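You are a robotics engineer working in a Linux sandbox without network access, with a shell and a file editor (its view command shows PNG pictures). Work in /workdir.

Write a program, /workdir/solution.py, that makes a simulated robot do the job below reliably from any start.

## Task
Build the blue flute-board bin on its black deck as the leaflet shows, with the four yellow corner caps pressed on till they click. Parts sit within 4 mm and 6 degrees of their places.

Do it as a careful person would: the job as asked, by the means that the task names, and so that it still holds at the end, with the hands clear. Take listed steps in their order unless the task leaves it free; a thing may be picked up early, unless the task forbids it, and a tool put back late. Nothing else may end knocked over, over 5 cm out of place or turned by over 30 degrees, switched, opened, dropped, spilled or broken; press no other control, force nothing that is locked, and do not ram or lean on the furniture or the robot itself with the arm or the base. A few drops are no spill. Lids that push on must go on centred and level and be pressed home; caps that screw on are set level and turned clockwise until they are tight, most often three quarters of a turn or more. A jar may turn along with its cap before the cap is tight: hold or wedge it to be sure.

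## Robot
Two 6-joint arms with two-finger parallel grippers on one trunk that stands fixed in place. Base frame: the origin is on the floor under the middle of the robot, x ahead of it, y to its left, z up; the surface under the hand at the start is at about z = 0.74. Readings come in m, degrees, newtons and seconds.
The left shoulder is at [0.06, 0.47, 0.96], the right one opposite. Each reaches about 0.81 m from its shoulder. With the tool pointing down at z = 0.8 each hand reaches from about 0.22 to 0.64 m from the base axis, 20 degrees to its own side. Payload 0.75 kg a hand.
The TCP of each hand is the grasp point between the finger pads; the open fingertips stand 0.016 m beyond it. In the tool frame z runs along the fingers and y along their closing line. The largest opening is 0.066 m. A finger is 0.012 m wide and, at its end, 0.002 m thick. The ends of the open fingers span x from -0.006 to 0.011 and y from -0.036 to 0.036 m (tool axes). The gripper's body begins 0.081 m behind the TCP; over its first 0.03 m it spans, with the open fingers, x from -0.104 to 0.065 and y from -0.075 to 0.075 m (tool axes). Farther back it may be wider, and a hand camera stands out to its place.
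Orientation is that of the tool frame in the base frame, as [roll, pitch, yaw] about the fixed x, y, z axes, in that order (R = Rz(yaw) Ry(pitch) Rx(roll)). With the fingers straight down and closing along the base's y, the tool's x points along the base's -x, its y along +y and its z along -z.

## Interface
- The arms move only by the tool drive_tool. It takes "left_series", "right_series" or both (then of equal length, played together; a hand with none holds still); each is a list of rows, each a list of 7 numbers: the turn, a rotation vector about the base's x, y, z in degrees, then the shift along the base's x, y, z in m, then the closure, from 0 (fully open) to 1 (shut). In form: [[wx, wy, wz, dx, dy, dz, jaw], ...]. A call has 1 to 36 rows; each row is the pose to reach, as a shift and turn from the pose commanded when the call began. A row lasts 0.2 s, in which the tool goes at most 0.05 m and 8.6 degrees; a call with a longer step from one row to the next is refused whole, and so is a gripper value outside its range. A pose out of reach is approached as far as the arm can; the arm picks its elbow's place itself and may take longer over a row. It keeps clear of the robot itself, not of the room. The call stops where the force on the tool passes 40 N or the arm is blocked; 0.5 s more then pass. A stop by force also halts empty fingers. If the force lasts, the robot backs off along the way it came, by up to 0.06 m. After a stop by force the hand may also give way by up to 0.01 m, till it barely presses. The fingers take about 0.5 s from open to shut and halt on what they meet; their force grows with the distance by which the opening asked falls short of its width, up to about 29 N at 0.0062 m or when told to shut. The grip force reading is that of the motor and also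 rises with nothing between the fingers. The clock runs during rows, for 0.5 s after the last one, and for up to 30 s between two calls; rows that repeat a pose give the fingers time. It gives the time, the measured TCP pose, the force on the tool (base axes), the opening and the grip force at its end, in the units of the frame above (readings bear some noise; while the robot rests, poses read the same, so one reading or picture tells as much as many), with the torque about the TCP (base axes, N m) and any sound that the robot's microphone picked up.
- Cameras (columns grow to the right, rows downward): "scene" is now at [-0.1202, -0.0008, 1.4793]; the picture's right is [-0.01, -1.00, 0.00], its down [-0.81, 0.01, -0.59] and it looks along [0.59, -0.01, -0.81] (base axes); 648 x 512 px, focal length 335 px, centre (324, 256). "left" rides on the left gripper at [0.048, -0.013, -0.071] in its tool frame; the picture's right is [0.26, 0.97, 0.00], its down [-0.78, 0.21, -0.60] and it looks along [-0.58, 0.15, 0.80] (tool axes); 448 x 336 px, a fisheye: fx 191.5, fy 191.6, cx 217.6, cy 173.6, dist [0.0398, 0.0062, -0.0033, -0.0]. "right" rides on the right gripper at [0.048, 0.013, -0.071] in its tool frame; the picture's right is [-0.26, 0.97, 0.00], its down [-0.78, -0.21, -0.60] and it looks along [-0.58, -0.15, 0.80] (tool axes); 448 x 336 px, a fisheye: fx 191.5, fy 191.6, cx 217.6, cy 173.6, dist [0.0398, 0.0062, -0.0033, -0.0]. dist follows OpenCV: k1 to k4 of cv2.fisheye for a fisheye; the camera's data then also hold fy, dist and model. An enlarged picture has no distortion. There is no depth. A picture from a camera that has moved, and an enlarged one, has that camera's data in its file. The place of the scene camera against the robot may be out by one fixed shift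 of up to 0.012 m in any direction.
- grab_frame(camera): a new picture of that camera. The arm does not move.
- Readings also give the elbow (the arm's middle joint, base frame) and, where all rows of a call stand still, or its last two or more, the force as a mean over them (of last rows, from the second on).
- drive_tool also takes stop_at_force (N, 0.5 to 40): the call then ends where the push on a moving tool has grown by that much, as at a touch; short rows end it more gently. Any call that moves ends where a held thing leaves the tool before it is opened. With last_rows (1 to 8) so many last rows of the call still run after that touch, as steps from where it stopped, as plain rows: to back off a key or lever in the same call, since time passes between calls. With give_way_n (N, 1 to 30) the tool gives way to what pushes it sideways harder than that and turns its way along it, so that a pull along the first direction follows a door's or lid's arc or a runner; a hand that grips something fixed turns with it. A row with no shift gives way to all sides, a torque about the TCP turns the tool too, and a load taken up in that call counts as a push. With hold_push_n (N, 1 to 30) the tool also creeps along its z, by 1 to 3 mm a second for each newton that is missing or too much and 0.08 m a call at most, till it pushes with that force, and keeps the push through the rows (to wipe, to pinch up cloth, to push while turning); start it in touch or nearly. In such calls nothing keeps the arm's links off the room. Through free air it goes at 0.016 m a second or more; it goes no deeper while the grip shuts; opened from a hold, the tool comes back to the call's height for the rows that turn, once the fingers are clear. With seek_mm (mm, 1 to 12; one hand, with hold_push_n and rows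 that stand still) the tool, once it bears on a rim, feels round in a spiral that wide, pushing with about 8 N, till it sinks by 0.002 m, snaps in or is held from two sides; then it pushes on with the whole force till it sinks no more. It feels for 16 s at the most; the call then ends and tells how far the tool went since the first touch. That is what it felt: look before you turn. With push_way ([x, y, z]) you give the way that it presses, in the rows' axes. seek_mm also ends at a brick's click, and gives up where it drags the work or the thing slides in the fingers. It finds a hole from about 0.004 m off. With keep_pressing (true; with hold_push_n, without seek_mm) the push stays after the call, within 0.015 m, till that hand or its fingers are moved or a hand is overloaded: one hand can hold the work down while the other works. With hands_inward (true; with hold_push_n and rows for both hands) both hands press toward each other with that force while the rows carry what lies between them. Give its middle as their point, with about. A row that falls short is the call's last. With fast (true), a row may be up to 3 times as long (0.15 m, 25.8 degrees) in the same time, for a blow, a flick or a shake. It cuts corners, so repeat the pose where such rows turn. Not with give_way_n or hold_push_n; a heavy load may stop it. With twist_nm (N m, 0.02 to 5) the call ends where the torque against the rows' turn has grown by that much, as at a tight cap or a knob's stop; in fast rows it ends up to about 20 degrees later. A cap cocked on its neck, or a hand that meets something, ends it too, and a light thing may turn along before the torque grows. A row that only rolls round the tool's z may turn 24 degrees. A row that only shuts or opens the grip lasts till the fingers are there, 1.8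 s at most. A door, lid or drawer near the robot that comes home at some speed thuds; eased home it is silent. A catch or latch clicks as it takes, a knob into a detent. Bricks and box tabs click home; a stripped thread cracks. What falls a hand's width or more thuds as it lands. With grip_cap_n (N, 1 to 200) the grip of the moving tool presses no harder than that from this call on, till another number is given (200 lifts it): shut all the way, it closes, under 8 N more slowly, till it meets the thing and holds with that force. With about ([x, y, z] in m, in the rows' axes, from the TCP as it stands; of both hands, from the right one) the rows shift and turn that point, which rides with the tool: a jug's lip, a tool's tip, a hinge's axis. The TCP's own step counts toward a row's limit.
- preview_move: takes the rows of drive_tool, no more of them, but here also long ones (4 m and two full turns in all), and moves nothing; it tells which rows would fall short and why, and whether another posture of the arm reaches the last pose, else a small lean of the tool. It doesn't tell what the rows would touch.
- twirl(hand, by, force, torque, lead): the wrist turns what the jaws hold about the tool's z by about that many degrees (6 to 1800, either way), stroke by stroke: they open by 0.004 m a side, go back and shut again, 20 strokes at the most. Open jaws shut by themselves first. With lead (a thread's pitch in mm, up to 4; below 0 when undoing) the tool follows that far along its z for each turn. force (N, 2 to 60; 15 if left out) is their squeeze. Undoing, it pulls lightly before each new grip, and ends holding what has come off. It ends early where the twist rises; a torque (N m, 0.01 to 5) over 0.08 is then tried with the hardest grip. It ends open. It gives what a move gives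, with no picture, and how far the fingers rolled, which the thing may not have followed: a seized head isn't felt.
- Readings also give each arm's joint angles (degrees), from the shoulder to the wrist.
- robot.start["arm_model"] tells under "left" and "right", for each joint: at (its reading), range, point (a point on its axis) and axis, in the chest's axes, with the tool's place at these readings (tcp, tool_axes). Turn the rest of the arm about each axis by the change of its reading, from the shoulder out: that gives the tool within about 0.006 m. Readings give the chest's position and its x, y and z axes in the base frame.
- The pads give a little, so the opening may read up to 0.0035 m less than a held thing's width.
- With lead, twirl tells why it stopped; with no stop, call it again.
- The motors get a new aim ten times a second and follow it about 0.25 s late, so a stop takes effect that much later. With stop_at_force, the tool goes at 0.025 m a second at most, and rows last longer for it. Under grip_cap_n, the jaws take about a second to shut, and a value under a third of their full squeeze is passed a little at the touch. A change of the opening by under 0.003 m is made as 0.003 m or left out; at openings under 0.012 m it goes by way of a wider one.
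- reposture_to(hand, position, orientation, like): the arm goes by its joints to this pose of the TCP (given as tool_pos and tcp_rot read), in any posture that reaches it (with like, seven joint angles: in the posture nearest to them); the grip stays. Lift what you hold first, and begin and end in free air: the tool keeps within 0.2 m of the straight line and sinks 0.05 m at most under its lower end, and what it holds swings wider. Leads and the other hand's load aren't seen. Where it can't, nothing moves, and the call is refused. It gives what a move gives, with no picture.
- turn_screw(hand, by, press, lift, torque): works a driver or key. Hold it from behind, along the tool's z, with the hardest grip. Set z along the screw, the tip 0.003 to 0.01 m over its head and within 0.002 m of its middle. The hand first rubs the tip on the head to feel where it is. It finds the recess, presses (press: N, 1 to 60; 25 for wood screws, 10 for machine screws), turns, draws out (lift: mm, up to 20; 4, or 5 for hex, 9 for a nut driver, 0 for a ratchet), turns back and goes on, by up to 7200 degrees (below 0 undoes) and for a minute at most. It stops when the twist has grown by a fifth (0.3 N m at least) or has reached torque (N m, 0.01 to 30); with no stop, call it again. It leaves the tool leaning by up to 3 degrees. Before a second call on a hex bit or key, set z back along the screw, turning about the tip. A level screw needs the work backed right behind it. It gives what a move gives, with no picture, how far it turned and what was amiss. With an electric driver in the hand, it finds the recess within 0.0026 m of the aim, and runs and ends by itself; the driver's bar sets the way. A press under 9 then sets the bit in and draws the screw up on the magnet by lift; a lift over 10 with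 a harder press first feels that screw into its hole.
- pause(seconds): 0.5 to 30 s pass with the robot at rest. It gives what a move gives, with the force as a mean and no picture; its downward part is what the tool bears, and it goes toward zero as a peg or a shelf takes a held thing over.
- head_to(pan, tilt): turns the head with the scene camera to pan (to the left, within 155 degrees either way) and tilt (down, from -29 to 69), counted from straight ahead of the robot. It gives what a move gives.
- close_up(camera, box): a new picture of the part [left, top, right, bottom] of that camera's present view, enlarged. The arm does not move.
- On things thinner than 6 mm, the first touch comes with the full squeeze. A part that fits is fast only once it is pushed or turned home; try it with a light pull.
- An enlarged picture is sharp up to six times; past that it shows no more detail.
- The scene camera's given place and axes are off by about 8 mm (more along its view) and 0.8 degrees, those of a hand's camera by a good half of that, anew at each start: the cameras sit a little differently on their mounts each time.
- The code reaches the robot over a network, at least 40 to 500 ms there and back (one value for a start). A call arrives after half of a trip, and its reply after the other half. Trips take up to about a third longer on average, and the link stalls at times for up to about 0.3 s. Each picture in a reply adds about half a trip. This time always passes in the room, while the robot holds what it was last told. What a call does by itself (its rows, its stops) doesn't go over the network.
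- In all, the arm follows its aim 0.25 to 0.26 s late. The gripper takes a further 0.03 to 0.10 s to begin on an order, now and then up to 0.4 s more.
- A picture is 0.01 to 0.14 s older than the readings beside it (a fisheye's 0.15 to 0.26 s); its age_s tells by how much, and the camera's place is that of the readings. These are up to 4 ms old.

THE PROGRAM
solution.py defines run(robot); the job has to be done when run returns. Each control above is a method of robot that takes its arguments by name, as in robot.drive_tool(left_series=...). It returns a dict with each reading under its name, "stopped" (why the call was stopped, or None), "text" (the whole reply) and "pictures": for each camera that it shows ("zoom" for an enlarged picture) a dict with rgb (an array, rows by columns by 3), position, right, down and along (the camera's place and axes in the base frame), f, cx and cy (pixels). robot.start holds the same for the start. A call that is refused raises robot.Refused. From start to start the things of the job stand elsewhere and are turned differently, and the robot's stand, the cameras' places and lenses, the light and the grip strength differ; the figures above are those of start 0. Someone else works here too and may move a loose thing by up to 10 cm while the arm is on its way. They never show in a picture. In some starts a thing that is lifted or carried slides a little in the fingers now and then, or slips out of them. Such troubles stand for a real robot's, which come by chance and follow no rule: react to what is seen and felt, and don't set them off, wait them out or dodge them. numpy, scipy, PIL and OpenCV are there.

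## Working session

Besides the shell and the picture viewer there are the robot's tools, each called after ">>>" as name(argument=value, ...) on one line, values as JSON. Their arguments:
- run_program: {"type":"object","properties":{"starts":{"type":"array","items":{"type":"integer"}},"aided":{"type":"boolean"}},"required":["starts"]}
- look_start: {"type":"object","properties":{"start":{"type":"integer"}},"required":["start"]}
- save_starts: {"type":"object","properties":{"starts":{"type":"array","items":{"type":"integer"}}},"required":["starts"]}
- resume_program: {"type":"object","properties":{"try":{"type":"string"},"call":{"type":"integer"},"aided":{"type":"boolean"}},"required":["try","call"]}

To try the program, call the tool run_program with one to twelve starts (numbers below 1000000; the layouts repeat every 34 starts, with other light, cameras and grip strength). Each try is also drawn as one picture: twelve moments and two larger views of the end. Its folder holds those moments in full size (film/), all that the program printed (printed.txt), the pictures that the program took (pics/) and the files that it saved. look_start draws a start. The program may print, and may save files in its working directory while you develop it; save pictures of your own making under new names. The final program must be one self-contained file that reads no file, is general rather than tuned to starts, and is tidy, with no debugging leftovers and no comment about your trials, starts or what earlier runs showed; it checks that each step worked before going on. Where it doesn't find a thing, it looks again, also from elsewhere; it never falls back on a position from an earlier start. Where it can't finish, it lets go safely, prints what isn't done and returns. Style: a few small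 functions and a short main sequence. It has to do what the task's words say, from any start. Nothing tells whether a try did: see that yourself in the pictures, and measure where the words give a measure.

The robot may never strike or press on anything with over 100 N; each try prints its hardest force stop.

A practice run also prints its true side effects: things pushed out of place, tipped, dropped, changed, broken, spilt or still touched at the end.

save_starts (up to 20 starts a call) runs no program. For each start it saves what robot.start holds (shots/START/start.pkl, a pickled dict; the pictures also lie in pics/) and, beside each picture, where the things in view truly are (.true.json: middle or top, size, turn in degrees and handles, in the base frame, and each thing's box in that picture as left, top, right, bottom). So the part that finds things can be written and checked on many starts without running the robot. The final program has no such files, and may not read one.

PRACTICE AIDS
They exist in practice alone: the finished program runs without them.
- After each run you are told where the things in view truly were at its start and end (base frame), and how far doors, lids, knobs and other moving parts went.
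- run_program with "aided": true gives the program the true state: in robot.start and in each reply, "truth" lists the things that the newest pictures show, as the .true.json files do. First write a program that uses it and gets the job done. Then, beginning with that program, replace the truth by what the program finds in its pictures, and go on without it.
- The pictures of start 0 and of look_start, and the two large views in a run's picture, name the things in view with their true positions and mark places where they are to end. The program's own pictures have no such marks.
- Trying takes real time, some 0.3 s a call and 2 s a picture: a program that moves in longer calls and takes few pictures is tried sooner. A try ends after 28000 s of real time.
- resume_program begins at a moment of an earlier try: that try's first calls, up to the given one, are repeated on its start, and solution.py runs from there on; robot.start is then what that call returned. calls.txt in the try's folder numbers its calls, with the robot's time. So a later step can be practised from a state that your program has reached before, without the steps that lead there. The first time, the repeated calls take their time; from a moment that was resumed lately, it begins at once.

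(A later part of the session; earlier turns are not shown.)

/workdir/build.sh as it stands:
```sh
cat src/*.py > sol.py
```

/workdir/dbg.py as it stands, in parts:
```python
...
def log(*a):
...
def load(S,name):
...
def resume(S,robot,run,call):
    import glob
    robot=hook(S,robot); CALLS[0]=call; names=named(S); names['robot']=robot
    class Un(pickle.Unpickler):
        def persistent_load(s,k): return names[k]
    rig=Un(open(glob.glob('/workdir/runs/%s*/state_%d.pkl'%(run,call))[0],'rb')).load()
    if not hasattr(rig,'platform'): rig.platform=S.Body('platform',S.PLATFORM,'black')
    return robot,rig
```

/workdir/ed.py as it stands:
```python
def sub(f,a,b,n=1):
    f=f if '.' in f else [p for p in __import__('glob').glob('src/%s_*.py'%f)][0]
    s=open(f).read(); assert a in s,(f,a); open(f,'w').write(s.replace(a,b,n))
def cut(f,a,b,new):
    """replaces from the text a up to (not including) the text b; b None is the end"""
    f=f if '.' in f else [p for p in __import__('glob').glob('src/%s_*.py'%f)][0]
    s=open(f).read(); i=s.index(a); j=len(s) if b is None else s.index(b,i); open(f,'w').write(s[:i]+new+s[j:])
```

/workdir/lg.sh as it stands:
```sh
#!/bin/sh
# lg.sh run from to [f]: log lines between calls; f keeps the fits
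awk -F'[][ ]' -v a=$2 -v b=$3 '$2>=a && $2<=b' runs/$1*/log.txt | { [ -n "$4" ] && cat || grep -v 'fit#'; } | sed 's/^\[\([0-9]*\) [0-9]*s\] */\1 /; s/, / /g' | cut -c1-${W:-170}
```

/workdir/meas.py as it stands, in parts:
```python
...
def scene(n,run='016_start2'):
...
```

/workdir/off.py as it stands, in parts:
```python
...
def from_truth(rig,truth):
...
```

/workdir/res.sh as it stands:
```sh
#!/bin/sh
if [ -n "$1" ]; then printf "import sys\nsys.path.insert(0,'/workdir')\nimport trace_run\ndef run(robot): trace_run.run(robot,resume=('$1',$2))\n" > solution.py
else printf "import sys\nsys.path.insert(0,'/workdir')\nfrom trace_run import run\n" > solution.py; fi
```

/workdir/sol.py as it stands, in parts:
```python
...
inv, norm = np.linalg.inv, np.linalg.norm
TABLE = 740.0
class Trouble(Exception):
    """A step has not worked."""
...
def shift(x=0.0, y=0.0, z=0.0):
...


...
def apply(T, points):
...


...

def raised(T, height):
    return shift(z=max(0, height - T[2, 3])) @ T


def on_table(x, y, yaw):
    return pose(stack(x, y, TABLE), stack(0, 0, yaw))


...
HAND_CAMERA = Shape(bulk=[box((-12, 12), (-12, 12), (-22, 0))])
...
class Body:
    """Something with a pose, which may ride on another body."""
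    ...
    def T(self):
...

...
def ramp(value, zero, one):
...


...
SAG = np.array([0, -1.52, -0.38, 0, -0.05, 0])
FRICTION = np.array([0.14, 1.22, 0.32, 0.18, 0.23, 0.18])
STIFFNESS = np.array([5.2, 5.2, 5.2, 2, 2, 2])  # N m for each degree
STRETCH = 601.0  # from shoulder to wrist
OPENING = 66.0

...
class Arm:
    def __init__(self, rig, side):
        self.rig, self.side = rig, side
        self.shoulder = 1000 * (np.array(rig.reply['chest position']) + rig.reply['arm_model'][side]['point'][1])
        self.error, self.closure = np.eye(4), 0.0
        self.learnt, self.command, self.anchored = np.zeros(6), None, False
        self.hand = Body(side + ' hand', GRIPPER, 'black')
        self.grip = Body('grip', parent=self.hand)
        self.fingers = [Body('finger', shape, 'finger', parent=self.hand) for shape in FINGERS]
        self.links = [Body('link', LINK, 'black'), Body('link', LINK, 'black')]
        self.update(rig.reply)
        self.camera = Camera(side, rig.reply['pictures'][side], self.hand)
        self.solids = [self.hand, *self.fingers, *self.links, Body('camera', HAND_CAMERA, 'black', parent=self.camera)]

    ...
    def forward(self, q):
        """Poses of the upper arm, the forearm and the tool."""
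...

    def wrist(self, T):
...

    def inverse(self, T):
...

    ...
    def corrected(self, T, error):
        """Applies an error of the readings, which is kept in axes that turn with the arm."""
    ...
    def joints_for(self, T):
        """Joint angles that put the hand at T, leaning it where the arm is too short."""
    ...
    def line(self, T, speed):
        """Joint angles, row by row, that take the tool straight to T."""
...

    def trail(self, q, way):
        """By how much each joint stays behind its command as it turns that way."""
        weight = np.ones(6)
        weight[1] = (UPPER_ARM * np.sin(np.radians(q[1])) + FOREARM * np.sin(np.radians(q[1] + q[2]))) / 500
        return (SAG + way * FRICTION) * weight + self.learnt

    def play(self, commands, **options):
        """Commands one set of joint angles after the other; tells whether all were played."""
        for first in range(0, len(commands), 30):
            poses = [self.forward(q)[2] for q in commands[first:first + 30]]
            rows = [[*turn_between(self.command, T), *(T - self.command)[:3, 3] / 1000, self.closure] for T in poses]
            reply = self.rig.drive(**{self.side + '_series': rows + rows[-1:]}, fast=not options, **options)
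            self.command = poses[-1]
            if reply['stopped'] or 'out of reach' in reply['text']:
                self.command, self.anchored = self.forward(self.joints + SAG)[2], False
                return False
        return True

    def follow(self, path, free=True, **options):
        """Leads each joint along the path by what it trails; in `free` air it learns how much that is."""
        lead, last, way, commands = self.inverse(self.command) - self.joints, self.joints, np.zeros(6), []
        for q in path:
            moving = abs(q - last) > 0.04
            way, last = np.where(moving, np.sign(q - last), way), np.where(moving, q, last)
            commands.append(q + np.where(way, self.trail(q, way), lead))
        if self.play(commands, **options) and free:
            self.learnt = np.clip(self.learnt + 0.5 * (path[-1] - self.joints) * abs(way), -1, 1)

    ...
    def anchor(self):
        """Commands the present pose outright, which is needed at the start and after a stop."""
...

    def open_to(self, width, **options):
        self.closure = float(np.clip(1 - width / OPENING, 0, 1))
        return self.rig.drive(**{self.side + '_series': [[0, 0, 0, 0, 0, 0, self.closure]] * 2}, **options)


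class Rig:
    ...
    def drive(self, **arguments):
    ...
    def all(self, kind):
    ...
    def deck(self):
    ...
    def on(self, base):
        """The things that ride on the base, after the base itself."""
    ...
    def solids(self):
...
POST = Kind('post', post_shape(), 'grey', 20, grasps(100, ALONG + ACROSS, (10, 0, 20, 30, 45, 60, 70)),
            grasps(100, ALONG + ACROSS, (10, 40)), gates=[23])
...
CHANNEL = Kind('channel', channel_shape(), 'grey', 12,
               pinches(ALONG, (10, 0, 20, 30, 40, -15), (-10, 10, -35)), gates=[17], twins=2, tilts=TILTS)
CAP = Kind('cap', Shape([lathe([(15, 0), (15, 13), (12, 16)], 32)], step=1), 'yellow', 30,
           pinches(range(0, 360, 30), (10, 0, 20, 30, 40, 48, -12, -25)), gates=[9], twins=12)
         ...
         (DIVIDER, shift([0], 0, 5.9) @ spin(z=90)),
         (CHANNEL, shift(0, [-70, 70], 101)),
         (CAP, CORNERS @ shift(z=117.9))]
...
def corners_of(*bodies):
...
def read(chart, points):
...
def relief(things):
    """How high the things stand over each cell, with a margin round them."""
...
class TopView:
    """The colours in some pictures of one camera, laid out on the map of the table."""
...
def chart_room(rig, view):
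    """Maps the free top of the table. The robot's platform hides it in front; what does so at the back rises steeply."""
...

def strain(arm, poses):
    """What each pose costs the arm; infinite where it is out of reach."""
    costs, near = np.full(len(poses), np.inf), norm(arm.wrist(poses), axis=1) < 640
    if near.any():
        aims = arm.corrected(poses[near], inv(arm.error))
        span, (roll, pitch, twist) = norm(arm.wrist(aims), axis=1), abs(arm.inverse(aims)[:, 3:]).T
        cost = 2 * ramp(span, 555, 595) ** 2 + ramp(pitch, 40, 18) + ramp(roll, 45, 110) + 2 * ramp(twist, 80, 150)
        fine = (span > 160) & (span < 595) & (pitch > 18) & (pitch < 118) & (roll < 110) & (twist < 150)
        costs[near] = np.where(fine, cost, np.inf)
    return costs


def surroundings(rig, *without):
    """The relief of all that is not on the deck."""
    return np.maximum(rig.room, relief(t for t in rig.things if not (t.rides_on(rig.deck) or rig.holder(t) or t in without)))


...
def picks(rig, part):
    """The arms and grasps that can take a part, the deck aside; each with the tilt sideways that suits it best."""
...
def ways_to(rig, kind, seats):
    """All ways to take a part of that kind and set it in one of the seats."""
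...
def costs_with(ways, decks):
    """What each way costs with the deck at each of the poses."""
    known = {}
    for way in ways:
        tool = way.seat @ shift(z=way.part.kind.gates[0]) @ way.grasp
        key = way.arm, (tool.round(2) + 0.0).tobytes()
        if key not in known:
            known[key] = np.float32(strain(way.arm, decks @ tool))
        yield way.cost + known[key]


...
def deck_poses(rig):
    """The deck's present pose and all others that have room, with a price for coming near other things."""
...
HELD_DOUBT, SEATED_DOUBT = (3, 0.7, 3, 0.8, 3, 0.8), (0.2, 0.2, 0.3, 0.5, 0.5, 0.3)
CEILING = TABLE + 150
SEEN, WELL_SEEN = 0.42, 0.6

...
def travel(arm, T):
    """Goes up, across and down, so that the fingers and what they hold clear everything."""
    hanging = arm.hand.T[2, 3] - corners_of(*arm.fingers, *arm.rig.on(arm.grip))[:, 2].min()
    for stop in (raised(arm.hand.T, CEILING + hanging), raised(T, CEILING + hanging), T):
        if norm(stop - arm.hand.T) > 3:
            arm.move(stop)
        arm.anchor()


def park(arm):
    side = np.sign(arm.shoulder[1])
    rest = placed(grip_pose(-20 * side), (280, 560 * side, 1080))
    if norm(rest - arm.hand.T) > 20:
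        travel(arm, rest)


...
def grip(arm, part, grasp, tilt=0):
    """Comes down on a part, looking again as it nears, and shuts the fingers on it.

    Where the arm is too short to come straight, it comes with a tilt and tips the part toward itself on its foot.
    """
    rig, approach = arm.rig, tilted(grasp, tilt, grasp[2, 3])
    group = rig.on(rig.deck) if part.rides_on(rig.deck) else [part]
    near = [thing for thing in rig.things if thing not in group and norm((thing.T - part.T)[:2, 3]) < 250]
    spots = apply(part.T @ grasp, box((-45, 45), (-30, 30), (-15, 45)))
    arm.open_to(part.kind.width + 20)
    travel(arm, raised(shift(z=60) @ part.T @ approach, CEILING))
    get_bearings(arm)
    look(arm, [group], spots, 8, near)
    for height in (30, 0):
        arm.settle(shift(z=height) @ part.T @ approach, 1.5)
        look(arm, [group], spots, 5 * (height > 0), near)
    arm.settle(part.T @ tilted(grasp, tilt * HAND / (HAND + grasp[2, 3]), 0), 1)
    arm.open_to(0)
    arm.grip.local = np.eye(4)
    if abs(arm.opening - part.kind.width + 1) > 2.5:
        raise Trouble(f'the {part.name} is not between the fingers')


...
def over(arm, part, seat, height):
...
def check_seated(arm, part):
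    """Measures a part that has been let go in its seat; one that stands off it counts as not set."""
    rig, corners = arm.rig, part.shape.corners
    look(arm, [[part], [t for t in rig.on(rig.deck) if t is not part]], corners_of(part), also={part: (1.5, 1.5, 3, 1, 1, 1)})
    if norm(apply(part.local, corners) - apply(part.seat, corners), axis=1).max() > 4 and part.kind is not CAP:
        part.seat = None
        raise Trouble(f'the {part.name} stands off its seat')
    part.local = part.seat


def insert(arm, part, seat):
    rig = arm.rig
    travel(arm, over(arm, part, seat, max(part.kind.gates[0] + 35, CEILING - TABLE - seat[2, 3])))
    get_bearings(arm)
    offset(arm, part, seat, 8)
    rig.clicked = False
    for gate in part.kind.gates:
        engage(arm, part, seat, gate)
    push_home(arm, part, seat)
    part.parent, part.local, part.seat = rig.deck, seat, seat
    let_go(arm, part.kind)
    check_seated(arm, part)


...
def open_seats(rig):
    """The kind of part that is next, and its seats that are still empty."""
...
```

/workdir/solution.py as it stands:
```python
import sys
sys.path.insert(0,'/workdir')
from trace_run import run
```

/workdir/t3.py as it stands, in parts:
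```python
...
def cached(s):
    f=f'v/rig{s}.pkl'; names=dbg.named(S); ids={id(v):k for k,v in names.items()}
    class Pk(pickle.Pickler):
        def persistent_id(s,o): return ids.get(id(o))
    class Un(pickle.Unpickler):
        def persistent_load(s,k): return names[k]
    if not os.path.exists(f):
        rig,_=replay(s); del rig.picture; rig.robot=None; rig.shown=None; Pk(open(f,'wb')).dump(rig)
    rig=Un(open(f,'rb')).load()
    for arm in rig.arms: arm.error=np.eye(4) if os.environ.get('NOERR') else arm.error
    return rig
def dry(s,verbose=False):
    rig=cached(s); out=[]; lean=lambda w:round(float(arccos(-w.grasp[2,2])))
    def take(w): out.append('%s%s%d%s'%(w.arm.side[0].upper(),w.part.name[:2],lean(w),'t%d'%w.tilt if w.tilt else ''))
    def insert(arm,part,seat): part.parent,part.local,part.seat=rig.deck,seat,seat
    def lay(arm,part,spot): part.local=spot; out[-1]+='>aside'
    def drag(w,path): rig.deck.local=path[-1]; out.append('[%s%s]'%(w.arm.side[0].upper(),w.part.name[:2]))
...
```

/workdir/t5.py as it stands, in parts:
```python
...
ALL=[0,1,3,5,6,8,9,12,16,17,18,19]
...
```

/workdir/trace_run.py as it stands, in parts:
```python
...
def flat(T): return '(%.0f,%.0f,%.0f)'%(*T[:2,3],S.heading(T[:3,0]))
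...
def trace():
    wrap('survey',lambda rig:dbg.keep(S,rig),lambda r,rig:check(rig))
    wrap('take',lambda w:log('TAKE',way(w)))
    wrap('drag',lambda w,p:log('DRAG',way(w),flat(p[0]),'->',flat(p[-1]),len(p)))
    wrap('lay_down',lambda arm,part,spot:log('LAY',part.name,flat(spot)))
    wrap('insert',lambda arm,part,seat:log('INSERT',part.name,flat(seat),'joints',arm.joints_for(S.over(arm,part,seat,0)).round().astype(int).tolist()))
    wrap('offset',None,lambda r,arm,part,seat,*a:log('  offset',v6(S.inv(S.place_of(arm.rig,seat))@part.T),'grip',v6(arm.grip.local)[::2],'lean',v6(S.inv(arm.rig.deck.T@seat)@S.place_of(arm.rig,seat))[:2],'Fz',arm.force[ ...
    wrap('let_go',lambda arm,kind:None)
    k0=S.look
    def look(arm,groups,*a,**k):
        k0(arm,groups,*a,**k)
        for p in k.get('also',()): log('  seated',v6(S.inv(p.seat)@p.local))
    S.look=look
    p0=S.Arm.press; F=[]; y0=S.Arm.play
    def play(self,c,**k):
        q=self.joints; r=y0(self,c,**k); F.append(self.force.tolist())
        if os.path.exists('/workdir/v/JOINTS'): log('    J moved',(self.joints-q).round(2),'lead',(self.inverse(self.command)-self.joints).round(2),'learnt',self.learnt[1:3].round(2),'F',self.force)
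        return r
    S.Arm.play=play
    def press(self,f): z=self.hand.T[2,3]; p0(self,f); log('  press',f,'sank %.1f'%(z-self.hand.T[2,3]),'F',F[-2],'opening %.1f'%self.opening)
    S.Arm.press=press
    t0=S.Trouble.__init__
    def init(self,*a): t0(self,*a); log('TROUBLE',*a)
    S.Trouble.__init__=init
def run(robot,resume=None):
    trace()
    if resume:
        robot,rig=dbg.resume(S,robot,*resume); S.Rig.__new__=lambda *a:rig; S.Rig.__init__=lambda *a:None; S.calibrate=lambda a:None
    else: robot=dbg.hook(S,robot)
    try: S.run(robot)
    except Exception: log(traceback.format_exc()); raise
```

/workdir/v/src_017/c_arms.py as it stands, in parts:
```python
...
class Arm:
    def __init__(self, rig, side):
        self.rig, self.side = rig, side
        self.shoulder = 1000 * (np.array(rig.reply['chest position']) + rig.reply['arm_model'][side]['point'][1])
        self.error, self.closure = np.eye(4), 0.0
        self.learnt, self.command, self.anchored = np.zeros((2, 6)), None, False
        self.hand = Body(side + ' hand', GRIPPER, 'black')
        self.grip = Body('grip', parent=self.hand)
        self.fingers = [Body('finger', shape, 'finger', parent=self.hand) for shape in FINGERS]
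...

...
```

```bash
cd /workdir && cat > e1.py <<'E'
from ed import *
sub('c','STRETCH = 601.0  # from shoulder to wrist\nOPENING = 66.0','STRETCH = 597.0  # from shoulder to wrist\nOPENING, CEILING = 66.0, TABLE + 150')
sub('c','self.learnt, self.command, self.anchored = np.zeros(6), None, False','self.learnt, self.command, self.anchored = np.zeros((2, 6)), None, False')
sub('c',"self.solids = [self.hand, *self.fingers, *self.links, Body('camera', HAND_CAMERA, 'black', parent=self.camera)]","self.solids = [*self.links, self.hand, *self.fingers, Body('camera', HAND_CAMERA, 'black', parent=self.camera)]")
sub('c','''    def trail(self, q, way):''','''    def clear(self, T):
        """T, raised so that the hand and what it holds pass over everything."""
        points = apply(T @ inv(self.hand.T), corners_of(*self.solids[2:], *self.rig.on(self.grip)))
        return shift(z=max(0, CEILING - points[:, 2].min())) @ T

    def swing(self, T):
        """Joint angles, row by row, that turn evenly to T; the shoulder lifts where the hand would dip."""
        end = self.joints_for(T)
        path = np.linspace(self.joints, end, int(norm((end - self.joints) * [2, 2, 1.5, 1, 1, 1]) / 9) + 2)[1:]
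        for q in path:
            tool = self.corrected(self.forward(q)[2], self.error)
            q[1] -= np.degrees((self.clear(tool) - tool)[2, 3] / norm(tool[:3, 3] - self.shoulder))
        return path

    def trail(self, q, way):''')
sub('c','return (SAG + way * FRICTION) * weight + self.learnt','return (SAG + way * FRICTION) * weight + self.learnt[0] + way * self.learnt[1]')
cut('c','''        lead, last, way, commands =''','''    def press(''','''        self.learnt *= self.anchored * np.exp(-norm((self.forward(path[-1])[2] - self.reading)[:3, 3]) / 300)
        lead, last, way, commands = self.inverse(self.command) - self.joints, self.joints, np.zeros(6), []
        for q in path:
            moving = abs(q - last) > 0.04
            way, last = np.where(moving, np.sign(q - last), way), np.where(moving, q, last)
            commands.append(q + np.where(way, self.trail(q, way), lead))
        if self.play(commands, **options) and free:
            self.learnt = np.clip(self.learnt + (path[-1] - self.joints) * [0.35 * abs(way), 0.25 * way], -1, 1)
        if free and norm((self.forward(path[-1])[2] - self.reading)[:3, 3]) > 25:
            raise Trouble(f'the {self.side} arm is held up')

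    def move(self, T, speed=40, free=True):
        self.follow(self.line(T, speed), free)

''')
sub('c','def follow(self, path, free=True, **options):','def follow(self, path, free=True):')
sub('c','self.play(commands, **options) and free','self.play(commands) and free')
sub('c','def play(self, commands, **options):','def play(self, commands):')
sub('c','fast=not options, **options)','fast=True)')
sub('c','def open_to(self, width, **options):','def open_to(self, width):')
sub('c',"return self.rig.drive(**{self.side + '_series': [[0, 0, 0, 0, 0, 0, self.closure]] * 2}, **options)","self.rig.drive(**{self.side + '_series': [[0, 0, 0, 0, 0, 0, self.closure]] * 2})")
sub('h','CEILING = TABLE + 150\n','')
cut('h','    hanging = arm.hand.T','\n\ndef park','''    if norm(arm.clear(arm.hand.T) - arm.hand.T) > 3:
        arm.move(arm.clear(arm.hand.T))
    arm.anchor()
    arm.follow(arm.swing(arm.clear(T)))
    arm.move(T)
''')
sub('h','raised(shift(z=60) @ part.T @ approach, CEILING)','arm.clear(shift(z=60) @ part.T @ approach)')
sub('h','travel(arm, over(arm, part, seat, max(part.kind.gates[0] + 35, CEILING - TABLE - seat[2, 3])))','travel(arm, arm.clear(over(arm, part, seat, part.kind.gates[0] + 35)))')
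cut('a','def raised(','def on_table','')
sub('h',"    if norm(apply(part.local, corners) - apply(part.seat, corners), axis=1).max() > 4 and part.kind is not CAP:","    misses = apply(part.local, corners) - apply(part.seat, corners)\n    if max(*abs(misses[:, 2]), norm(misses.mean(0))) > 3 and part.kind is not CAP:")
sub('d','gates=[17]','gates=[16]'); sub('d','shift(0, [-70, 70], 101)','shift(0, [-70, 70], 102)')
cut('g','def strain(','\n\ndef surroundings','''def strain(arm, poses, exact=False):
    """What each pose costs the arm; infinite where it is out of reach or, for `exact` work, nearly so."""
    costs, near = np.full(len(poses), np.inf), norm(arm.wrist(poses), axis=1) < 640
    longest, flattest = (583, 25) if exact else (595, 18)
    if near.any():
        aims = arm.corrected(poses[near], inv(arm.error))
        span, (roll, pitch, twist) = norm(arm.wrist(aims), axis=1), abs(arm.inverse(aims)[:, 3:]).T
        cost = (2 * ramp(span, longest - 40, longest) ** 2 + ramp(span, 390, 250) + ramp(pitch, 40, flattest)
                + ramp(roll, 45, 110) + 2 * ramp(twist, 80, 150))
        fine = (span > 160) & (span < longest) & (pitch > flattest) & (pitch < 118) & (roll < 110) & (twist < 150)
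        costs[near] = np.where(fine, cost, np.inf)
    return costs
''')
sub('g','strain(way.arm, decks @ tool)','strain(way.arm, decks @ tool, exact=True)')
sub('trace_run.py',"'learnt',self.learnt[1:3].round(2)","'learnt',self.learnt[:,:3].round(2).tolist()")
sub('dbg.py',"    return robot,rig","    for a in rig.arms: a.learnt=np.zeros((2,6)) if a.learnt.ndim==1 else a.learnt; a.solids=sorted(a.solids,key=lambda b:b.name!='link')\n    return robot,rig")
sub('trace_run.py',"    p0=S.Arm.press;","""    f0=S.Arm.follow
    def follow(self,path,*a,**k):
        f0(self,path,*a,**k)
        if os.path.exists('/workdir/v/JOINTS'): log('    E',(path[-1]-self.joints).round(2),'mm',(self.reading-self.forward(path[-1])[2])[:3,3].round(1))
    S.Arm.follow=follow
    p0=S.Arm.press;""")
sub('trace_run.py',"    try: S.run(robot)","""    if os.path.exists('/workdir/v/STOP'):
        n=[int(open('/workdir/v/STOP').read())]; a0=S.advance
        def advance(*a):
            n[0]-=1
            try: a0(*a)
            finally:
                if n[0]<=0: raise SystemExit
        S.advance=advance
    try: S.run(robot)
    except SystemExit: pass""")
E
python3 e1.py && sh build.sh && python3 -c "import sol" && touch v/JOINTS && echo 1 > v/STOP && ./res.sh 029_start17 112
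```

```text
(no output)
```

>>> resume_program(try="029_start17", call=112, aided=true)

```text
start 17: the program ran to its end; ended at 140 s after 35 calls; force stops 0; side effects: none; picture: runs/030_start17/film.png
truly, at the start (base frame, m): bin deck middle [0.43, 0.222, 0.754], turned -179.0 degrees; grooved corner post middle [0.494, 0.042, 0.806], turned -101.0 degrees; grooved corner post middle [0.484, -0.012, 0.806], turned -11.0 degrees; grooved corner post middle [0.474, -0.066, 0.806], turned -101.0 degrees; grooved corner post middle [0.463, -0.12, 0.806], turned -11.0 degrees; long bin wall middle [0.5, 0.444, 0.791], turned -94.0 degrees; edge channel middle [0.605, -0.088, 0.748], turned -82.0 degrees; long bin wall middle [0.549, 0.44, 0.791], turned -94.0 degrees; edge channel middle [0.312, 0.002, 0.748], turned -161.0 degrees; short bin wall middle [0.35, 0.455, 0.793], turned -94.0 degrees; short bin wall middle [0.4, 0.451, 0.793], turned -94.0 degrees; short bin wall middle [0.45, 0.448, 0.793], turned -94.0 degrees; corner cap middle [0.283, 0.087, 0.748], turned -158.0 degrees; corner cap middle [0.626, 0.12, 0.748], turned 37.0 degrees; corner cap middle [0.379, -0.283, 0.748], turned 153.0 degrees; corner cap middle [0.233, -0.116, 0.748], turned 154.0 degrees
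truly, at the end (base frame, m): bin deck middle [0.429, 0.223, 0.754], turned -179.0 degrees; grooved corner post middle [0.528, 0.295, 0.806], turned -179.0 degrees; grooved corner post middle [0.484, -0.012, 0.806], turned -11.0 degrees; grooved corner post middle [0.474, -0.066, 0.806], turned -101.0 degrees; grooved corner post middle [0.463, -0.12, 0.806], turned -11.0 degrees; long bin wall middle [0.5, 0.444, 0.791], turned -94.0 degrees; edge channel middle [0.605, -0.088, 0.748], turned -82.0 degrees; long bin wall middle [0.549, 0.44, 0.791], turned -94.0 degrees; edge channel middle [0.312, 0.002, 0.748], turned -161.0 degrees; short bin wall middle [0.35, 0.455, 0.793], turned -94.0 degrees; short bin wall middle [0.4, 0.451, 0.793], turned -94.0 degrees; short bin wall middle [0.45, 0.448, 0.793], turned -94.0 degrees; corner cap middle [0.283, 0.087, 0.748], turned -158.0 degrees; corner cap middle [0.626, 0.12, 0.748], turned 37.0 degrees; corner cap middle [0.379, -0.283, 0.748], turned 153.0 degrees; corner cap middle [0.233, -0.116, 0.748], turned 154.0 degrees
```

```bash
cd /workdir && W=175 ./lg.sh 030_start17 116 150 | sed 's/  */ /g'
```

```text
116 DIFFERS ['post(248,567,-111) e[6.0 11.0 4.0] a2 tilt20']
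116 INSERT post (100,70,180) joints [-14 45 73 -22 59 87]
117 J moved [-37.33 50.38 -40.43 -19.78 -14.46 34.69] lead [-0.18 0.17 -1.53 -0.23 0.01 -0. ] learnt [[0.0 0.0 0.0] [0.0 0.0 0.0]] F [-17.3 4.8 -3.6]
117 E [-0.04 0.45 -0.83 -0.05 0.29 -0.18] mm [-2.1 1.1 -0.6]
118 J moved [-0.13 0.59 -1.05 0.01 0.49 -0.27] lead [-0.09 -0.16 -0.97 -0.27 0.01 -0.11] learnt [[-0.01 0.16 -0.29] [0.01 0.11 0.21]] F [-17.2 5.2 -5.6]
118 E [ 0.09 -0.14 0.22 -0.06 -0.2 0.09] mm [-0. -0.6 -0.1]
122 offset [1.4 3.3 144.5 0.3 0.4 -1.2] grip [-1.3 -0.3 0.4] lean [0.0 0.0] Fz -5.6
123 J moved [ 0.37 5.21 11.29 -1.6 -15.45 4.86] lead [ 0.02 -0.15 -0.14 -0. -0.12 -0.13] learnt [[-0.01 0.08 -0.15] [0.01 0.06 0.11]] F [ 3.5 -0.7 4.6]
123 E [-0.12 0.01 -0.03 0.23 0.05 -0.24] mm [0.3 0.3 0.1]
124 J moved [-0.16 1.12 1.14 -0.14 -2.22 0.72] lead [-0.13 -0.04 -0.14 -0.12 -0.13 -0.06] learnt [[-0.05 0.08 -0.15] [-0.02 0.05 0.09]] F [ 3.6 -0.4 5. ]
124 E [ 0.04 0.12 -0.02 -0.03 0.02 -0.04] mm [ 0. -0.3 0.9]
127 offset [-1.1 -2.1 28.0 -0.3 -0.0 0.9] grip [-0.8 -1.1 0.1] lean [0.0 0.0] Fz 5.0
128 J moved [-0.03 -1.14 -0.79 -0.01 1.92 0.13] lead [-0.17 -2.64 -1.16 -0.13 0.45 -0.08] learnt [[-0.03 0.11 -0.15] [-0.03 0.08 0.08]] F [-1.8 0.7 -7.4]
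128 E [-0.02 -0.03 -0.22 -0. 0.32 -0.04] mm [ 0. 0.4 -1.3]
129 J moved [-0.19 1.25 0.95 -0.26 -2.14 0.54] lead [-0.01 -0.15 -0.16 -0.27 0.1 0.3 ] learnt [[-0.04 0.1 -0.22] [-0.02 0.08 0.13]] F [ 2.9 -0.3 3.8]
129 E [ 0.16 -0.04 -0.02 -0.15 0.22 0.35] mm [ 0.2 -0.9 -0.5]
132 offset [-0.2 0.5 26.0 -0.3 -0.0 0.2] grip [-0.5 -1.0 0.1] lean [0.0 0.0] Fz 3.8
133 J moved [-0.02 0.93 0.52 -0.16 -1.28 0.7 ] lead [ 0.3 -0.21 0.2 -0.69 -0.23 0.67] learnt [[-0.04 0.08 -0.22] [-0.02 0.07 0.13]] F [ 3.4 -1.3 4.5]
133 E [ 0.22 -0.07 0.36 -0.48 -0.23 0.51] mm [ 0.4 -0.8 0.6]
136 offset [-0.0 -0.4 15.5 -0.5 -0.0 0.3] grip [-0.7 -0.8 0.3] lean [-0.0 -0.0] Fz 4.5
137 J moved [ 0.31 1.24 0.36 -1.03 -1.07 1.79] lead [ 0.02 -0.29 0.32 -0.18 -0.61 -0.05] learnt [[-0.04 0.08 -0.21] [-0.02 0.07 0.12]] F [ 3.1 -1. 4.5]
137 E [-0.06 -0.15 0.47 0.03 -0.6 -0.21] mm [ 0.4 -0.1 1. ]
138 J moved [-0.01 0.32 0.12 0.34 0.04 0.05] lead [-0.02 0.49 0.27 0.12 0.12 -0.05] learnt [[-0.04 0.08 -0.21] [-0.02 0.07 0.12]] F [-2.2 0.9 8.9]
139 J moved [ 0.14 -0.03 0.17 -0.37 -0.23 -0.01] lead [-0.11 -0.27 0.16 0.2 -0.37 -0.04] learnt [[-0.04 0.08 -0.21] [-0.02 0.07 0.12]] F [ 2.2 -0.7 9.9]
139 press 10 sank 3.9 F [-2.2 0.9 8.9] opening 19.0
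142 offset [-0.0 0.0 0.2 -0.0 -0.3 -0.7] grip [-0.8 -1.1 0.0] lean [-0.0 0.0] Fz 9.9
144 J moved [ 0.01 -3.6 -2.13 1.07 5.3 -2.16] lead [-0.13 -2.39 -1.32 0.18 0.41 -0.39] learnt [[-0.03 0.07 -0.18] [-0.02 0.06 0.11]] F [-2.4 -0.7 -6.7]
144 E [-0.01 0.25 -0.34 0. 0.11 -0.23] mm [-1. 0.4 0.5]
147 seated [-0.1 -0.6 1.3 -0.1 0.1 0.0]
```

```bash
cd /workdir && rm -f v/JOINTS v/STOP v/rig*.pkl; (timeout 560 python3 t3.py 0 1 2 3 4 5 6 7 8 9 > v/a.txt 2>&1 & timeout 560 python3 t3.py 10 11 12 13 14 15 16 17 18 19 > v/b.txt 2>&1; wait); cat v/a.txt v/b.txt | cut -c1-220
```

```text
0 19s n=20 Rpo10 [Lde] Rpo20 Rpo30 [Rpo] Rpo45 Llo10 Llo20 Lsh10 [Rpo] Lsh10 Ldi10 Rch30 [Lsh] Rch10 Rca10 Lca10 Rca20 [Lsh] Lca30
1 11s n=19 Rpo20 [Lde] Rpo10 Rpo10 [Rpo] Rpo10 Llo10 Llo10 Lsh10 [Llo] Lsh10 Ldi10 [Llo] Rch10 Rch10 Rca10 Rca10 Lca0 Rca40
Traceback (most recent call last):
  File "/workdir/t3.py", line 30, in <module>
    for s in map(int,sys.argv[1:]): dry(s)
                                    ~~~^^^
  File "/workdir/t3.py", line 15, in dry
    rig=cached(s); out=[]; lean=lambda w:round(float(arccos(-w.grasp[2,2])))
  File "/workdir/t3.py", line 10, in cached
    rig,_=replay(s); del rig.picture; rig.robot=None; rig.shown=None; Pk(open(f,'wb')).dump(rig)
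          ~~~~~~^^^
  File "/workdir/t5.py", line 14, in replay
    rig=state(f'018_start{s}'); rec=pickle.load(open(f'runs/018_start{s}/survey.pkl','rb'))
  File "/workdir/t5.py", line 12, in state
    return Un(open(glob.glob(f'runs/{run}/state_{call}.pkl')[0],'rb')).load()
                   ~~~~~~~~~~~~~~~~~~~~~~~~~~~~~~~~~~~~~~~~~^^^
IndexError: list index out of range
Traceback (most recent call last):
  File "/workdir/t3.py", line 30, in <module>
    for s in map(int,sys.argv[1:]): dry(s)
                                    ~~~^^^
  File "/workdir/t3.py", line 15, in dry
    rig=cached(s); out=[]; lean=lambda w:round(float(arccos(-w.grasp[2,2])))
  File "/workdir/t3.py", line 10, in cached
    rig,_=replay(s); del rig.picture; rig.robot=None; rig.shown=None; Pk(open(f,'wb')).dump(rig)
          ~~~~~~^^^
  File "/workdir/t5.py", line 14, in replay
    rig=state(f'018_start{s}'); rec=pickle.load(open(f'runs/018_start{s}/survey.pkl','rb'))
  File "/workdir/t5.py", line 12, in state
    return Un(open(glob.glob(f'runs/{run}/state_{call}.pkl')[0],'rb')).load()
                   ~~~~~~~~~~~~~~~~~~~~~~~~~~~~~~~~~~~~~~~~~^^^
IndexError: list index out of range
```

```bash
cd /workdir && ls -d runs/018* runs/017* 2>/dev/null | tr '\n' ' '; cat t5.py; cat off.py
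```

```text
runs/017_start1 runs/017_start2 runs/018_start0 runs/018_start1 runs/018_start12 runs/018_start16 runs/018_start17 runs/018_start18 runs/018_start19 runs/018_start3 runs/018_start5 runs/018_start6 runs/018_start8 runs/018_start9 """replays the recorded surveys"""
import os
os.environ['OMP_NUM_THREADS']=os.environ['OPENBLAS_NUM_THREADS']='1'
import dbg,sol as S,numpy as np,cv2,pickle,time,glob,json,sys,trace_run as TR
from sol import *
ALL=[0,1,3,5,6,8,9,12,16,17,18,19]
S.Rig.clicked=False; S.Rig.platform=Body('platform',PLATFORM,'black')
def state(run,call='*'):
    names=dbg.named(S); names['robot']=None
    class Un(pickle.Unpickler):
        def persistent_load(s,k): return names[k]
    return Un(open(glob.glob(f'runs/{run}/state_{call}.pkl')[0],'rb')).load()
def replay(s,hands=True):
    rig=state(f'018_start{s}'); rec=pickle.load(open(f'runs/018_start{s}/survey.pkl','rb'))
    class R: truth=json.load(open(f'shots/{s}/pics/000_scene.true.json'))['things']
    rig.platform=Body('platform',PLATFORM,'black'); rig.robot=R; cams={'scene':rig.scene,'left':rig.left.camera,'right':rig.right.camera}; shown=[]
    def picture(camera,*a):
        name,data,reply=rec.pop(0); assert name==camera.name; shown.append(Picture(cams[name],data)); return shown[-1]
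    rig.picture=picture; parked=rec[0][2]; survey(rig); first=[k.name for k in missing(rig)]
    while rec and hands and missing(rig):
        name,_,reply=rec[0]; rig.take(reply); arm=getattr(rig,name); seek_from_hand(arm) if hasattr(S,'seek_from_hand') else find_missing(rig,TopView([get_bearings(arm)]))
    rig.take(parked); rig.shown=shown
    return rig,first
if __name__=='__main__':
    TR.log=lambda *a:print('   ',*a)
    g0=S.groove_darkness; D=[]
    def g(*a): D.append(g0(*a)); return D[-1]
    S.groove_darkness=g
    s0=TopView.search; SC=[]
    def se(self,ev,group,*a): r=s0(self,ev,group,*a); SC.extend(['%s%.2f'%(group[0].name[:2],r[0])]*int(a[-1]!=130)); return r
    TopView.search=se
    for s in list(map(int,sys.argv[1:])) or ALL:
        t=time.time(); SC.clear(); rig,first=replay(s); d=np.array(D[-16:]).reshape(4,4); p=np.sort(np.array(D[-32:]).reshape(4,4,2).sum(2).T,1)
        print(s,'%.0fs'%(time.time()-t),first,'platform %.0f'%rig.platform.local[0,3],'margins',(p[:,3]-p[:,2]).round(2),' '.join(SC)); TR.check(rig)
        SC.clear(); c=dict(COUNTS); COUNTS[CAP]+=1; COUNTS[CHANNEL]+=1; find_missing(rig,TopView(rig.shown[:3])); COUNTS.update(c); print('      false',SC)
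"""offline helpers"""
import pickle,json,numpy as np,cv2,time,sol as S
from sol import *
np.set_printoptions(linewidth=200,suppress=True,precision=2)
KINDS={'bin deck':DECK,'grooved':POST,'long bin':LONG_WALL,'short bin':SHORT_WALL,'edge chan':CHANNEL,'corner cap':CAP}
def things_of(truth):
    out=[]
    for t in truth:
        for k,kind in KINDS.items():
            if t['name'].startswith(k): out.append(Thing(kind,pose((t['centre'][0]*1000,t['centre'][1]*1000,t['foot_top_z'][0]*1000),(0,0,t['yaw']))))
    return out
def from_truth(rig,truth):
    rig.things=things_of(truth); of=lambda *k:[t for t in rig.things if t.kind in k]
    posts=sorted(of(POST),key=lambda t:-t.T[1,3]); walls=sorted(of(SHORT_WALL,LONG_WALL),key=lambda t:t.T[0,3])
    for kind,ps,turn in ((STAND,posts,0),(RACK,walls,-90)):
        P=np.array([p.T[:3,3] for p in ps]); h=Thing(kind,on_table(*P.mean(0)[:2],heading(P[-1]-P[0])+turn)); rig.things.append(h)
        for p in ps: p.ride_on(h)
    walls[0].kind,walls[0].name=DIVIDER,'divider'
def load(s):
    class R: start=pickle.load(open(f'shots/{s}/start.pkl','rb'))
    rig=Rig(R); return rig,json.load(open(f'shots/{s}/pics/000_scene.true.json'))['things']
```

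```bash
cd /workdir && python3 - <<'E'
from ed import *
sub('t3.py',"    if not os.path.exists(f):","""    if s not in ALL:
        import off; rig,tr=off.load(s); off.from_truth(rig,tr); chart_room(rig,TopView([rig.scene.first])); o=cached(0); rig.floor,rig.room=o.floor,o.room; return rig
    if not os.path.exists(f):""")
E
(timeout 560 python3 t3.py 2 3 4 5 6 7 8 9 10 > v/a.txt 2>&1 & timeout 560 python3 t3.py 11 12 13 14 15 16 17 18 19 > v/b.txt 2>&1; wait); cat v/a.txt v/b.txt | cut -c1-220
```

```text
2 8s n=18 Rpo10 Rpo20 [Lde] Rpo10 Rpo20 Llo10 [Lpo] Llo10 Lsh10 [Lsh] Lsh10 Ldi10 Rch30 Rch40t12 Rca10 Lca20 Rca20 Lca30
3 20s n=19 Rpo10 Rpo30 [Lpo] Rpo10 Rpo10 Llo10 [Llo] Llo10 Lsh10 [Lsh] Lsh10 Ldi10 Rch20 Rch30 Rca10 Rca10 Lca48 [Lsh] Rca10
4 11s n=18 Rpo10 Rpo10 [Lpo] Rpo10 Rpo30 Llo10 [Lpo] Llo10 Lsh10 Lsh10 Ldi10 Lch30 [Lsh] Rch10 Rca10 Rca10 Lca20 Rca40
5 26s n=19 Rpo30 [Lpo] Rpo30 Rpo45 [Lde] Rpo70 Llo10t6 Llo30t18 Lsh10 Lsh10 Ldi10 Rch40 Lch30t-12 Rca20 Rca40 [Lsh] Rca10 [Lsh] Lca30
6 9s n=18 Rpo10 Rpo20 [Lpo] Rpo20 Rpo20 Llo0 Llo10 Lsh10 Lsh10 Ldi10 Lch10 [Lsh] Rch10t-12 Rca10 Rca20 Lca30 [Lsh] Rca25
7 12s n=19 Rpo10 [Lde] Rpo10 Rpo10 [Lde] Rpo10 Llo10 [Rpo] Llo10 Lsh10 Lsh10 Ldi10 Rch10 [Lsh] Rch10 Rca10 Rca10 Rca30 Rca40
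8 18s n=18 Rpo20 Rpo45 [Lpo] Rpo10 [Lpo] Rpo10 Llo10 Llo10 Lsh10 Lsh10 Ldi10 Rch30 Lch40 Rca10 Rca40 Rca48 [Lsh] Lca10
9 23s n=20 Rpo10 Rpo30 [Rpo] Rpo20 [Lde] Rpo20 [Lpo] Llo10 Llo10 Lsh10 [Llo] Lsh10 Ldi10 Rch20 [Lsh] Rch20 Rca10 Rca40 Rca40 Lca40
10 18s n=19 Rpo10 Rpo30 [Lde] Rpo10 Rpo10 Llo10 [Rpo] Llo10 Lsh10 Lsh10 Ldi10 [Lsh] Rch10 Rch10 Rca10 Rca10 [Lsh] Rca20 Rca20
11 11s n=18 Rpo10 Rpo20 [Lpo] Rpo10 Rpo10 Llo10 Llo10 Lsh10 Lsh20 Ldi10 Rch10 [Lsh] Rch0 Rca10 Rca20 Rca30 [Lsh] Rca40
12 32s n=22 Rpo30 [Lde] Rpo45 [Lpo] Rpo30 [Lpo] Rpo30 Llo30 [Lpo] Llo10 Lsh10 [Lsh] Lsh10 Ldi20 Lch20t-12 [Lsh] Rch20 Rca10 Lca10 Rca30 [Rsh] Rca20
13 15s n=17 Rpo20 Rpo45 Lpo45 [Lpo] Rpo30 Llo10 Llo10 Lsh10 Lsh10 Ldi10 Lch10 [Lsh] Rch10 Rca10 Lca20 Rca30 Rca30
14 22s n=19 Rpo30 Rpo20 [Lpo] Rpo10 [Lpo] Rpo10 Llo10 Llo30 Lsh10 [Lsh] Lsh10 Ldi10 Lch20 [Lsh] Rch10 Rca10 Rca10 Rca40 Lca40
15 9s n=2 Rpo45 TROUBLE the deck cannot be brought within reach[[662.0, -124.0], [689.0, -231.0], [703.0, -284.0]]
16 25s n=21 Rpo30 [Lpo] Rpo30 [Lpo] Rpo30 [Lpo] Rpo30 Llo10 [Llo] Llo10 Lsh10 Lsh20 Ldi10 Lch15 Lch40 Lca20 Lca20 [Lsh] Rca40 [Lsh] Lca30
17 20s n=19 Lpo20 Lpo30 [Lpo] Rpo30 [Lpo] Rpo30 Llo10 Llo10 Lsh10 Lsh10 Ldi10 Lch10 [Lsh] Rch40t12 Rca30 Lca30 [Lsh] Rca10 Rca10
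18 8s n=19 Rpo20 [Lpo] Rpo10 Rpo20 [Lpo] Rpo30 Llo10 Llo10 Lsh10 [Lsh] Lsh10 Ldi10 Rch30 [Lsh] Rch10 Rca10 Rca10 Rca30 TROUBLE no cap can be taken[]
19 17s n=19 Rpo30 [Lpo] Rpo30 Rpo30 [Lpo] Rpo30 Llo10 Llo10t6 Lsh10 [Llo] Lsh10 Ldi10 Lch30 Rch40 Rca20 Lca20 Lca30 [Lsh] Rca30
```

```bash
cd /workdir && python3 - <<'E'
from ed import *
cut('g','def strain(','\n\ndef surroundings','''def strain(arm, poses, exact=False):
    """What each pose costs the arm; infinite where it is out of reach. `exact` work needs a bent elbow and wrist."""
    costs, near = np.full(len(poses), np.inf), norm(arm.wrist(poses), axis=1) < 640
    if near.any():
        aims = arm.corrected(poses[near], inv(arm.error))
        span, (roll, pitch, twist) = norm(arm.wrist(aims), axis=1), abs(arm.inverse(aims)[:, 3:]).T
        cost = (1 + 3 * exact) * (2 * ramp(span, 555, 595) ** 2 + ramp(pitch, 40, 18) ** 2)
        cost += ramp(span, 390, 250) + ramp(roll, 45, 110) + 2 * ramp(twist, 80, 150)
        fine = (span > 160) & (span < 595) & (pitch > 18) & (pitch < 118) & (roll < 110) & (twist < 150)
        costs[near] = np.where(fine, cost, np.inf)
    return costs
''')
sub('t3.py',"    def insert(arm,part,seat): part","    def insert(arm,part,seat):\n        q=arm.joints_for(rig.deck.T@seat@shift(z=part.kind.gates[0])@W[0].grasp); out[-1]+='(b%d p%d)'%(q[2],q[4]) if q[2]<33 or q[4]<28 else ''; part")
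sub('t3.py',"    def take(w): out","    W=[0]\n    def take(w): W[0]=w; out")
E
sh build.sh; (timeout 560 python3 t3.py 5 8 9 15 > v/a.txt 2>&1 & timeout 560 python3 t3.py 12 13 16 17 > v/b.txt 2>&1; wait); cat v/a.txt v/b.txt | cut -c1-240
```

```text
5 27s n=20 Rpo30 [Lde] Rpo30 Rpo45 [Lde] Rpo70 Llo10t6 [Lpo] Llo10t26 Lsh10 Lsh20 Ldi10 Lch30t-12 [Lsh] Rch30 Rca10 Lca40 Rca48 [Lsh] Rca10
8 20s n=18 Rpo20 Rpo45 [Lpo] Rpo10 [Lpo] Rpo10 Llo10 Llo10 Lsh10 Lsh10 Ldi10 Rch30 Lch40 Rca20 Rca40 Rca48 [Lsh] Lca10
9 22s n=21 Rpo10 Rpo20(b31 p69) [Rpo] Rpo20 [Lde] Rpo20 [Lpo] Llo10 Llo10 Lsh10 [Llo] Lsh10 Ldi10 [Llo] Rch20 [Lsh] Rch20 Rca10 Rca30 Rca40 Lca40
15 10s n=2 Rpo45 TROUBLE the deck cannot be brought within reach[[662.0, -124.0], [689.0, -231.0], [703.0, -284.0]]
12 34s n=23 Rpo30 [Lde] Rpo45 [Lpo] Rpo30 [Lpo] Rpo30 [Lpo] Llo20 [Lpo] Llo10 Lsh10 [Lsh] Lsh10 Ldi20 Lch20t-12 [Lsh] Rch10 Rca10 Lca10 Rca30 [Rsh] Rca20
13 15s n=18 Rpo20 Rpo45 Lpo45 [Lpo] Rpo30 Llo10 Llo10 Lsh10 [Llo] Lsh10 Ldi10 Lch10 [Lsh] Rch10 Rca10 Rca10 Lca20 Rca30
16 20s n=20 Rpo30 [Lpo] Rpo30 [Lpo] Rpo30 [Lpo] Rpo30 Llo10 [Llo] Llo10 Lsh10 Lsh30 Ldi10 Lch15 Lch40 Lca20 Lca30 Rca40 [Lsh] Lca48
17 17s n=19 Lpo20 Rpo45 [Lpo] Rpo30 [Lpo] Rpo30 Llo10 Llo10 Lsh10 Lsh10 Ldi10 Lch10 [Lsh] Rch40t12 Rca30 Lca30 [Lsh] Rca10 Rca10
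```

```bash
cd /workdir && cat > t13.py <<'E'
from t3 import *
import off
rig=dry(15)
print([(t.name,TR.flat(t.T)) for t in rig.things if not t.parent])
kind,seats=open_seats(rig)
for p in rig.all(POST):
    if p.seat is None: print(TR.flat(p.T),[TR.way(w) for w in picks(rig,p)])
ways=ways_to(rig,kind,seats); poses,prices=deck_poses(rig); c=np.array(list(costs_with(ways,poses))); print(len(ways),len(poses),np.isfinite(c).any(0).sum())
im=np.dstack([rig.floor*100,np.clip(rig.room,0,255),np.clip(relief(rig.things)*2+60*(relief(rig.things)>0),0,255)]).astype(np.uint8)
cv2.imwrite('v/m.png',np.hstack([im.transpose(1,0,2)[::-1,::-1][-480:],np.pad(cv2.imread('shots/15/pics/000_scene.png')[:480],((0,0),(0,0),(0,0)))]))
E
python3 t13.py
```

```text
15 11s n=2 Rpo45 TROUBLE the deck cannot be brought within reach[[662.0, -124.0], [689.0, -231.0], [703.0, -284.0]]
[('deck', '(603,122,120)'), ('channel', '(407,-8,85)'), ('channel', '(470,-164,-99)'), ('cap', '(405,-279,91)'), ('cap', '(374,216,-166)'), ('cap', '(344,-94,27)'), ('cap', '(569,-229,68)'), ('stand', '(682,-204,-76)'), ('rack', '(434,401,-103)')]
(662,-124,-76) ['right post (662,-124,-76) lean 45 head 14 tilt 0 cost 2.6', 'right post (662,-124,-76) lean 60 head 14 tilt 0 cost 5.5']
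(689,-231,-76) ['right post (689,-231,-76) lean 30 head 14 tilt 0 cost 1.9', 'right post (689,-231,-76) lean 45 head 14 tilt 0 cost 3.1']
(703,-284,14) ['right post (703,-284,14) lean 30 head 14 tilt 0 cost 1.7', 'right post (703,-284,14) lean 45 head 14 tilt 0 cost 3.3']
18 13619 13424
```

View /workdir/v/m.png

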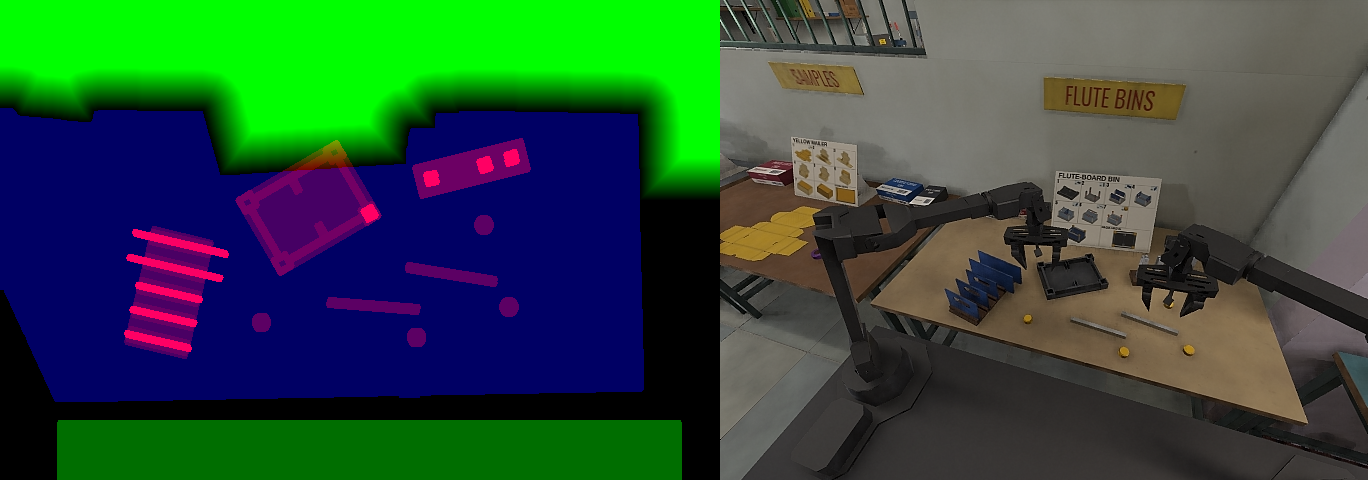

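```bash
cd /workdir && sh build.sh && ./res.sh && ls v/STOP v/JOINTS 2>&1
```

```text
ls: cannot access 'v/STOP': No such file or directory
ls: cannot access 'v/JOINTS': No such file or directory
```

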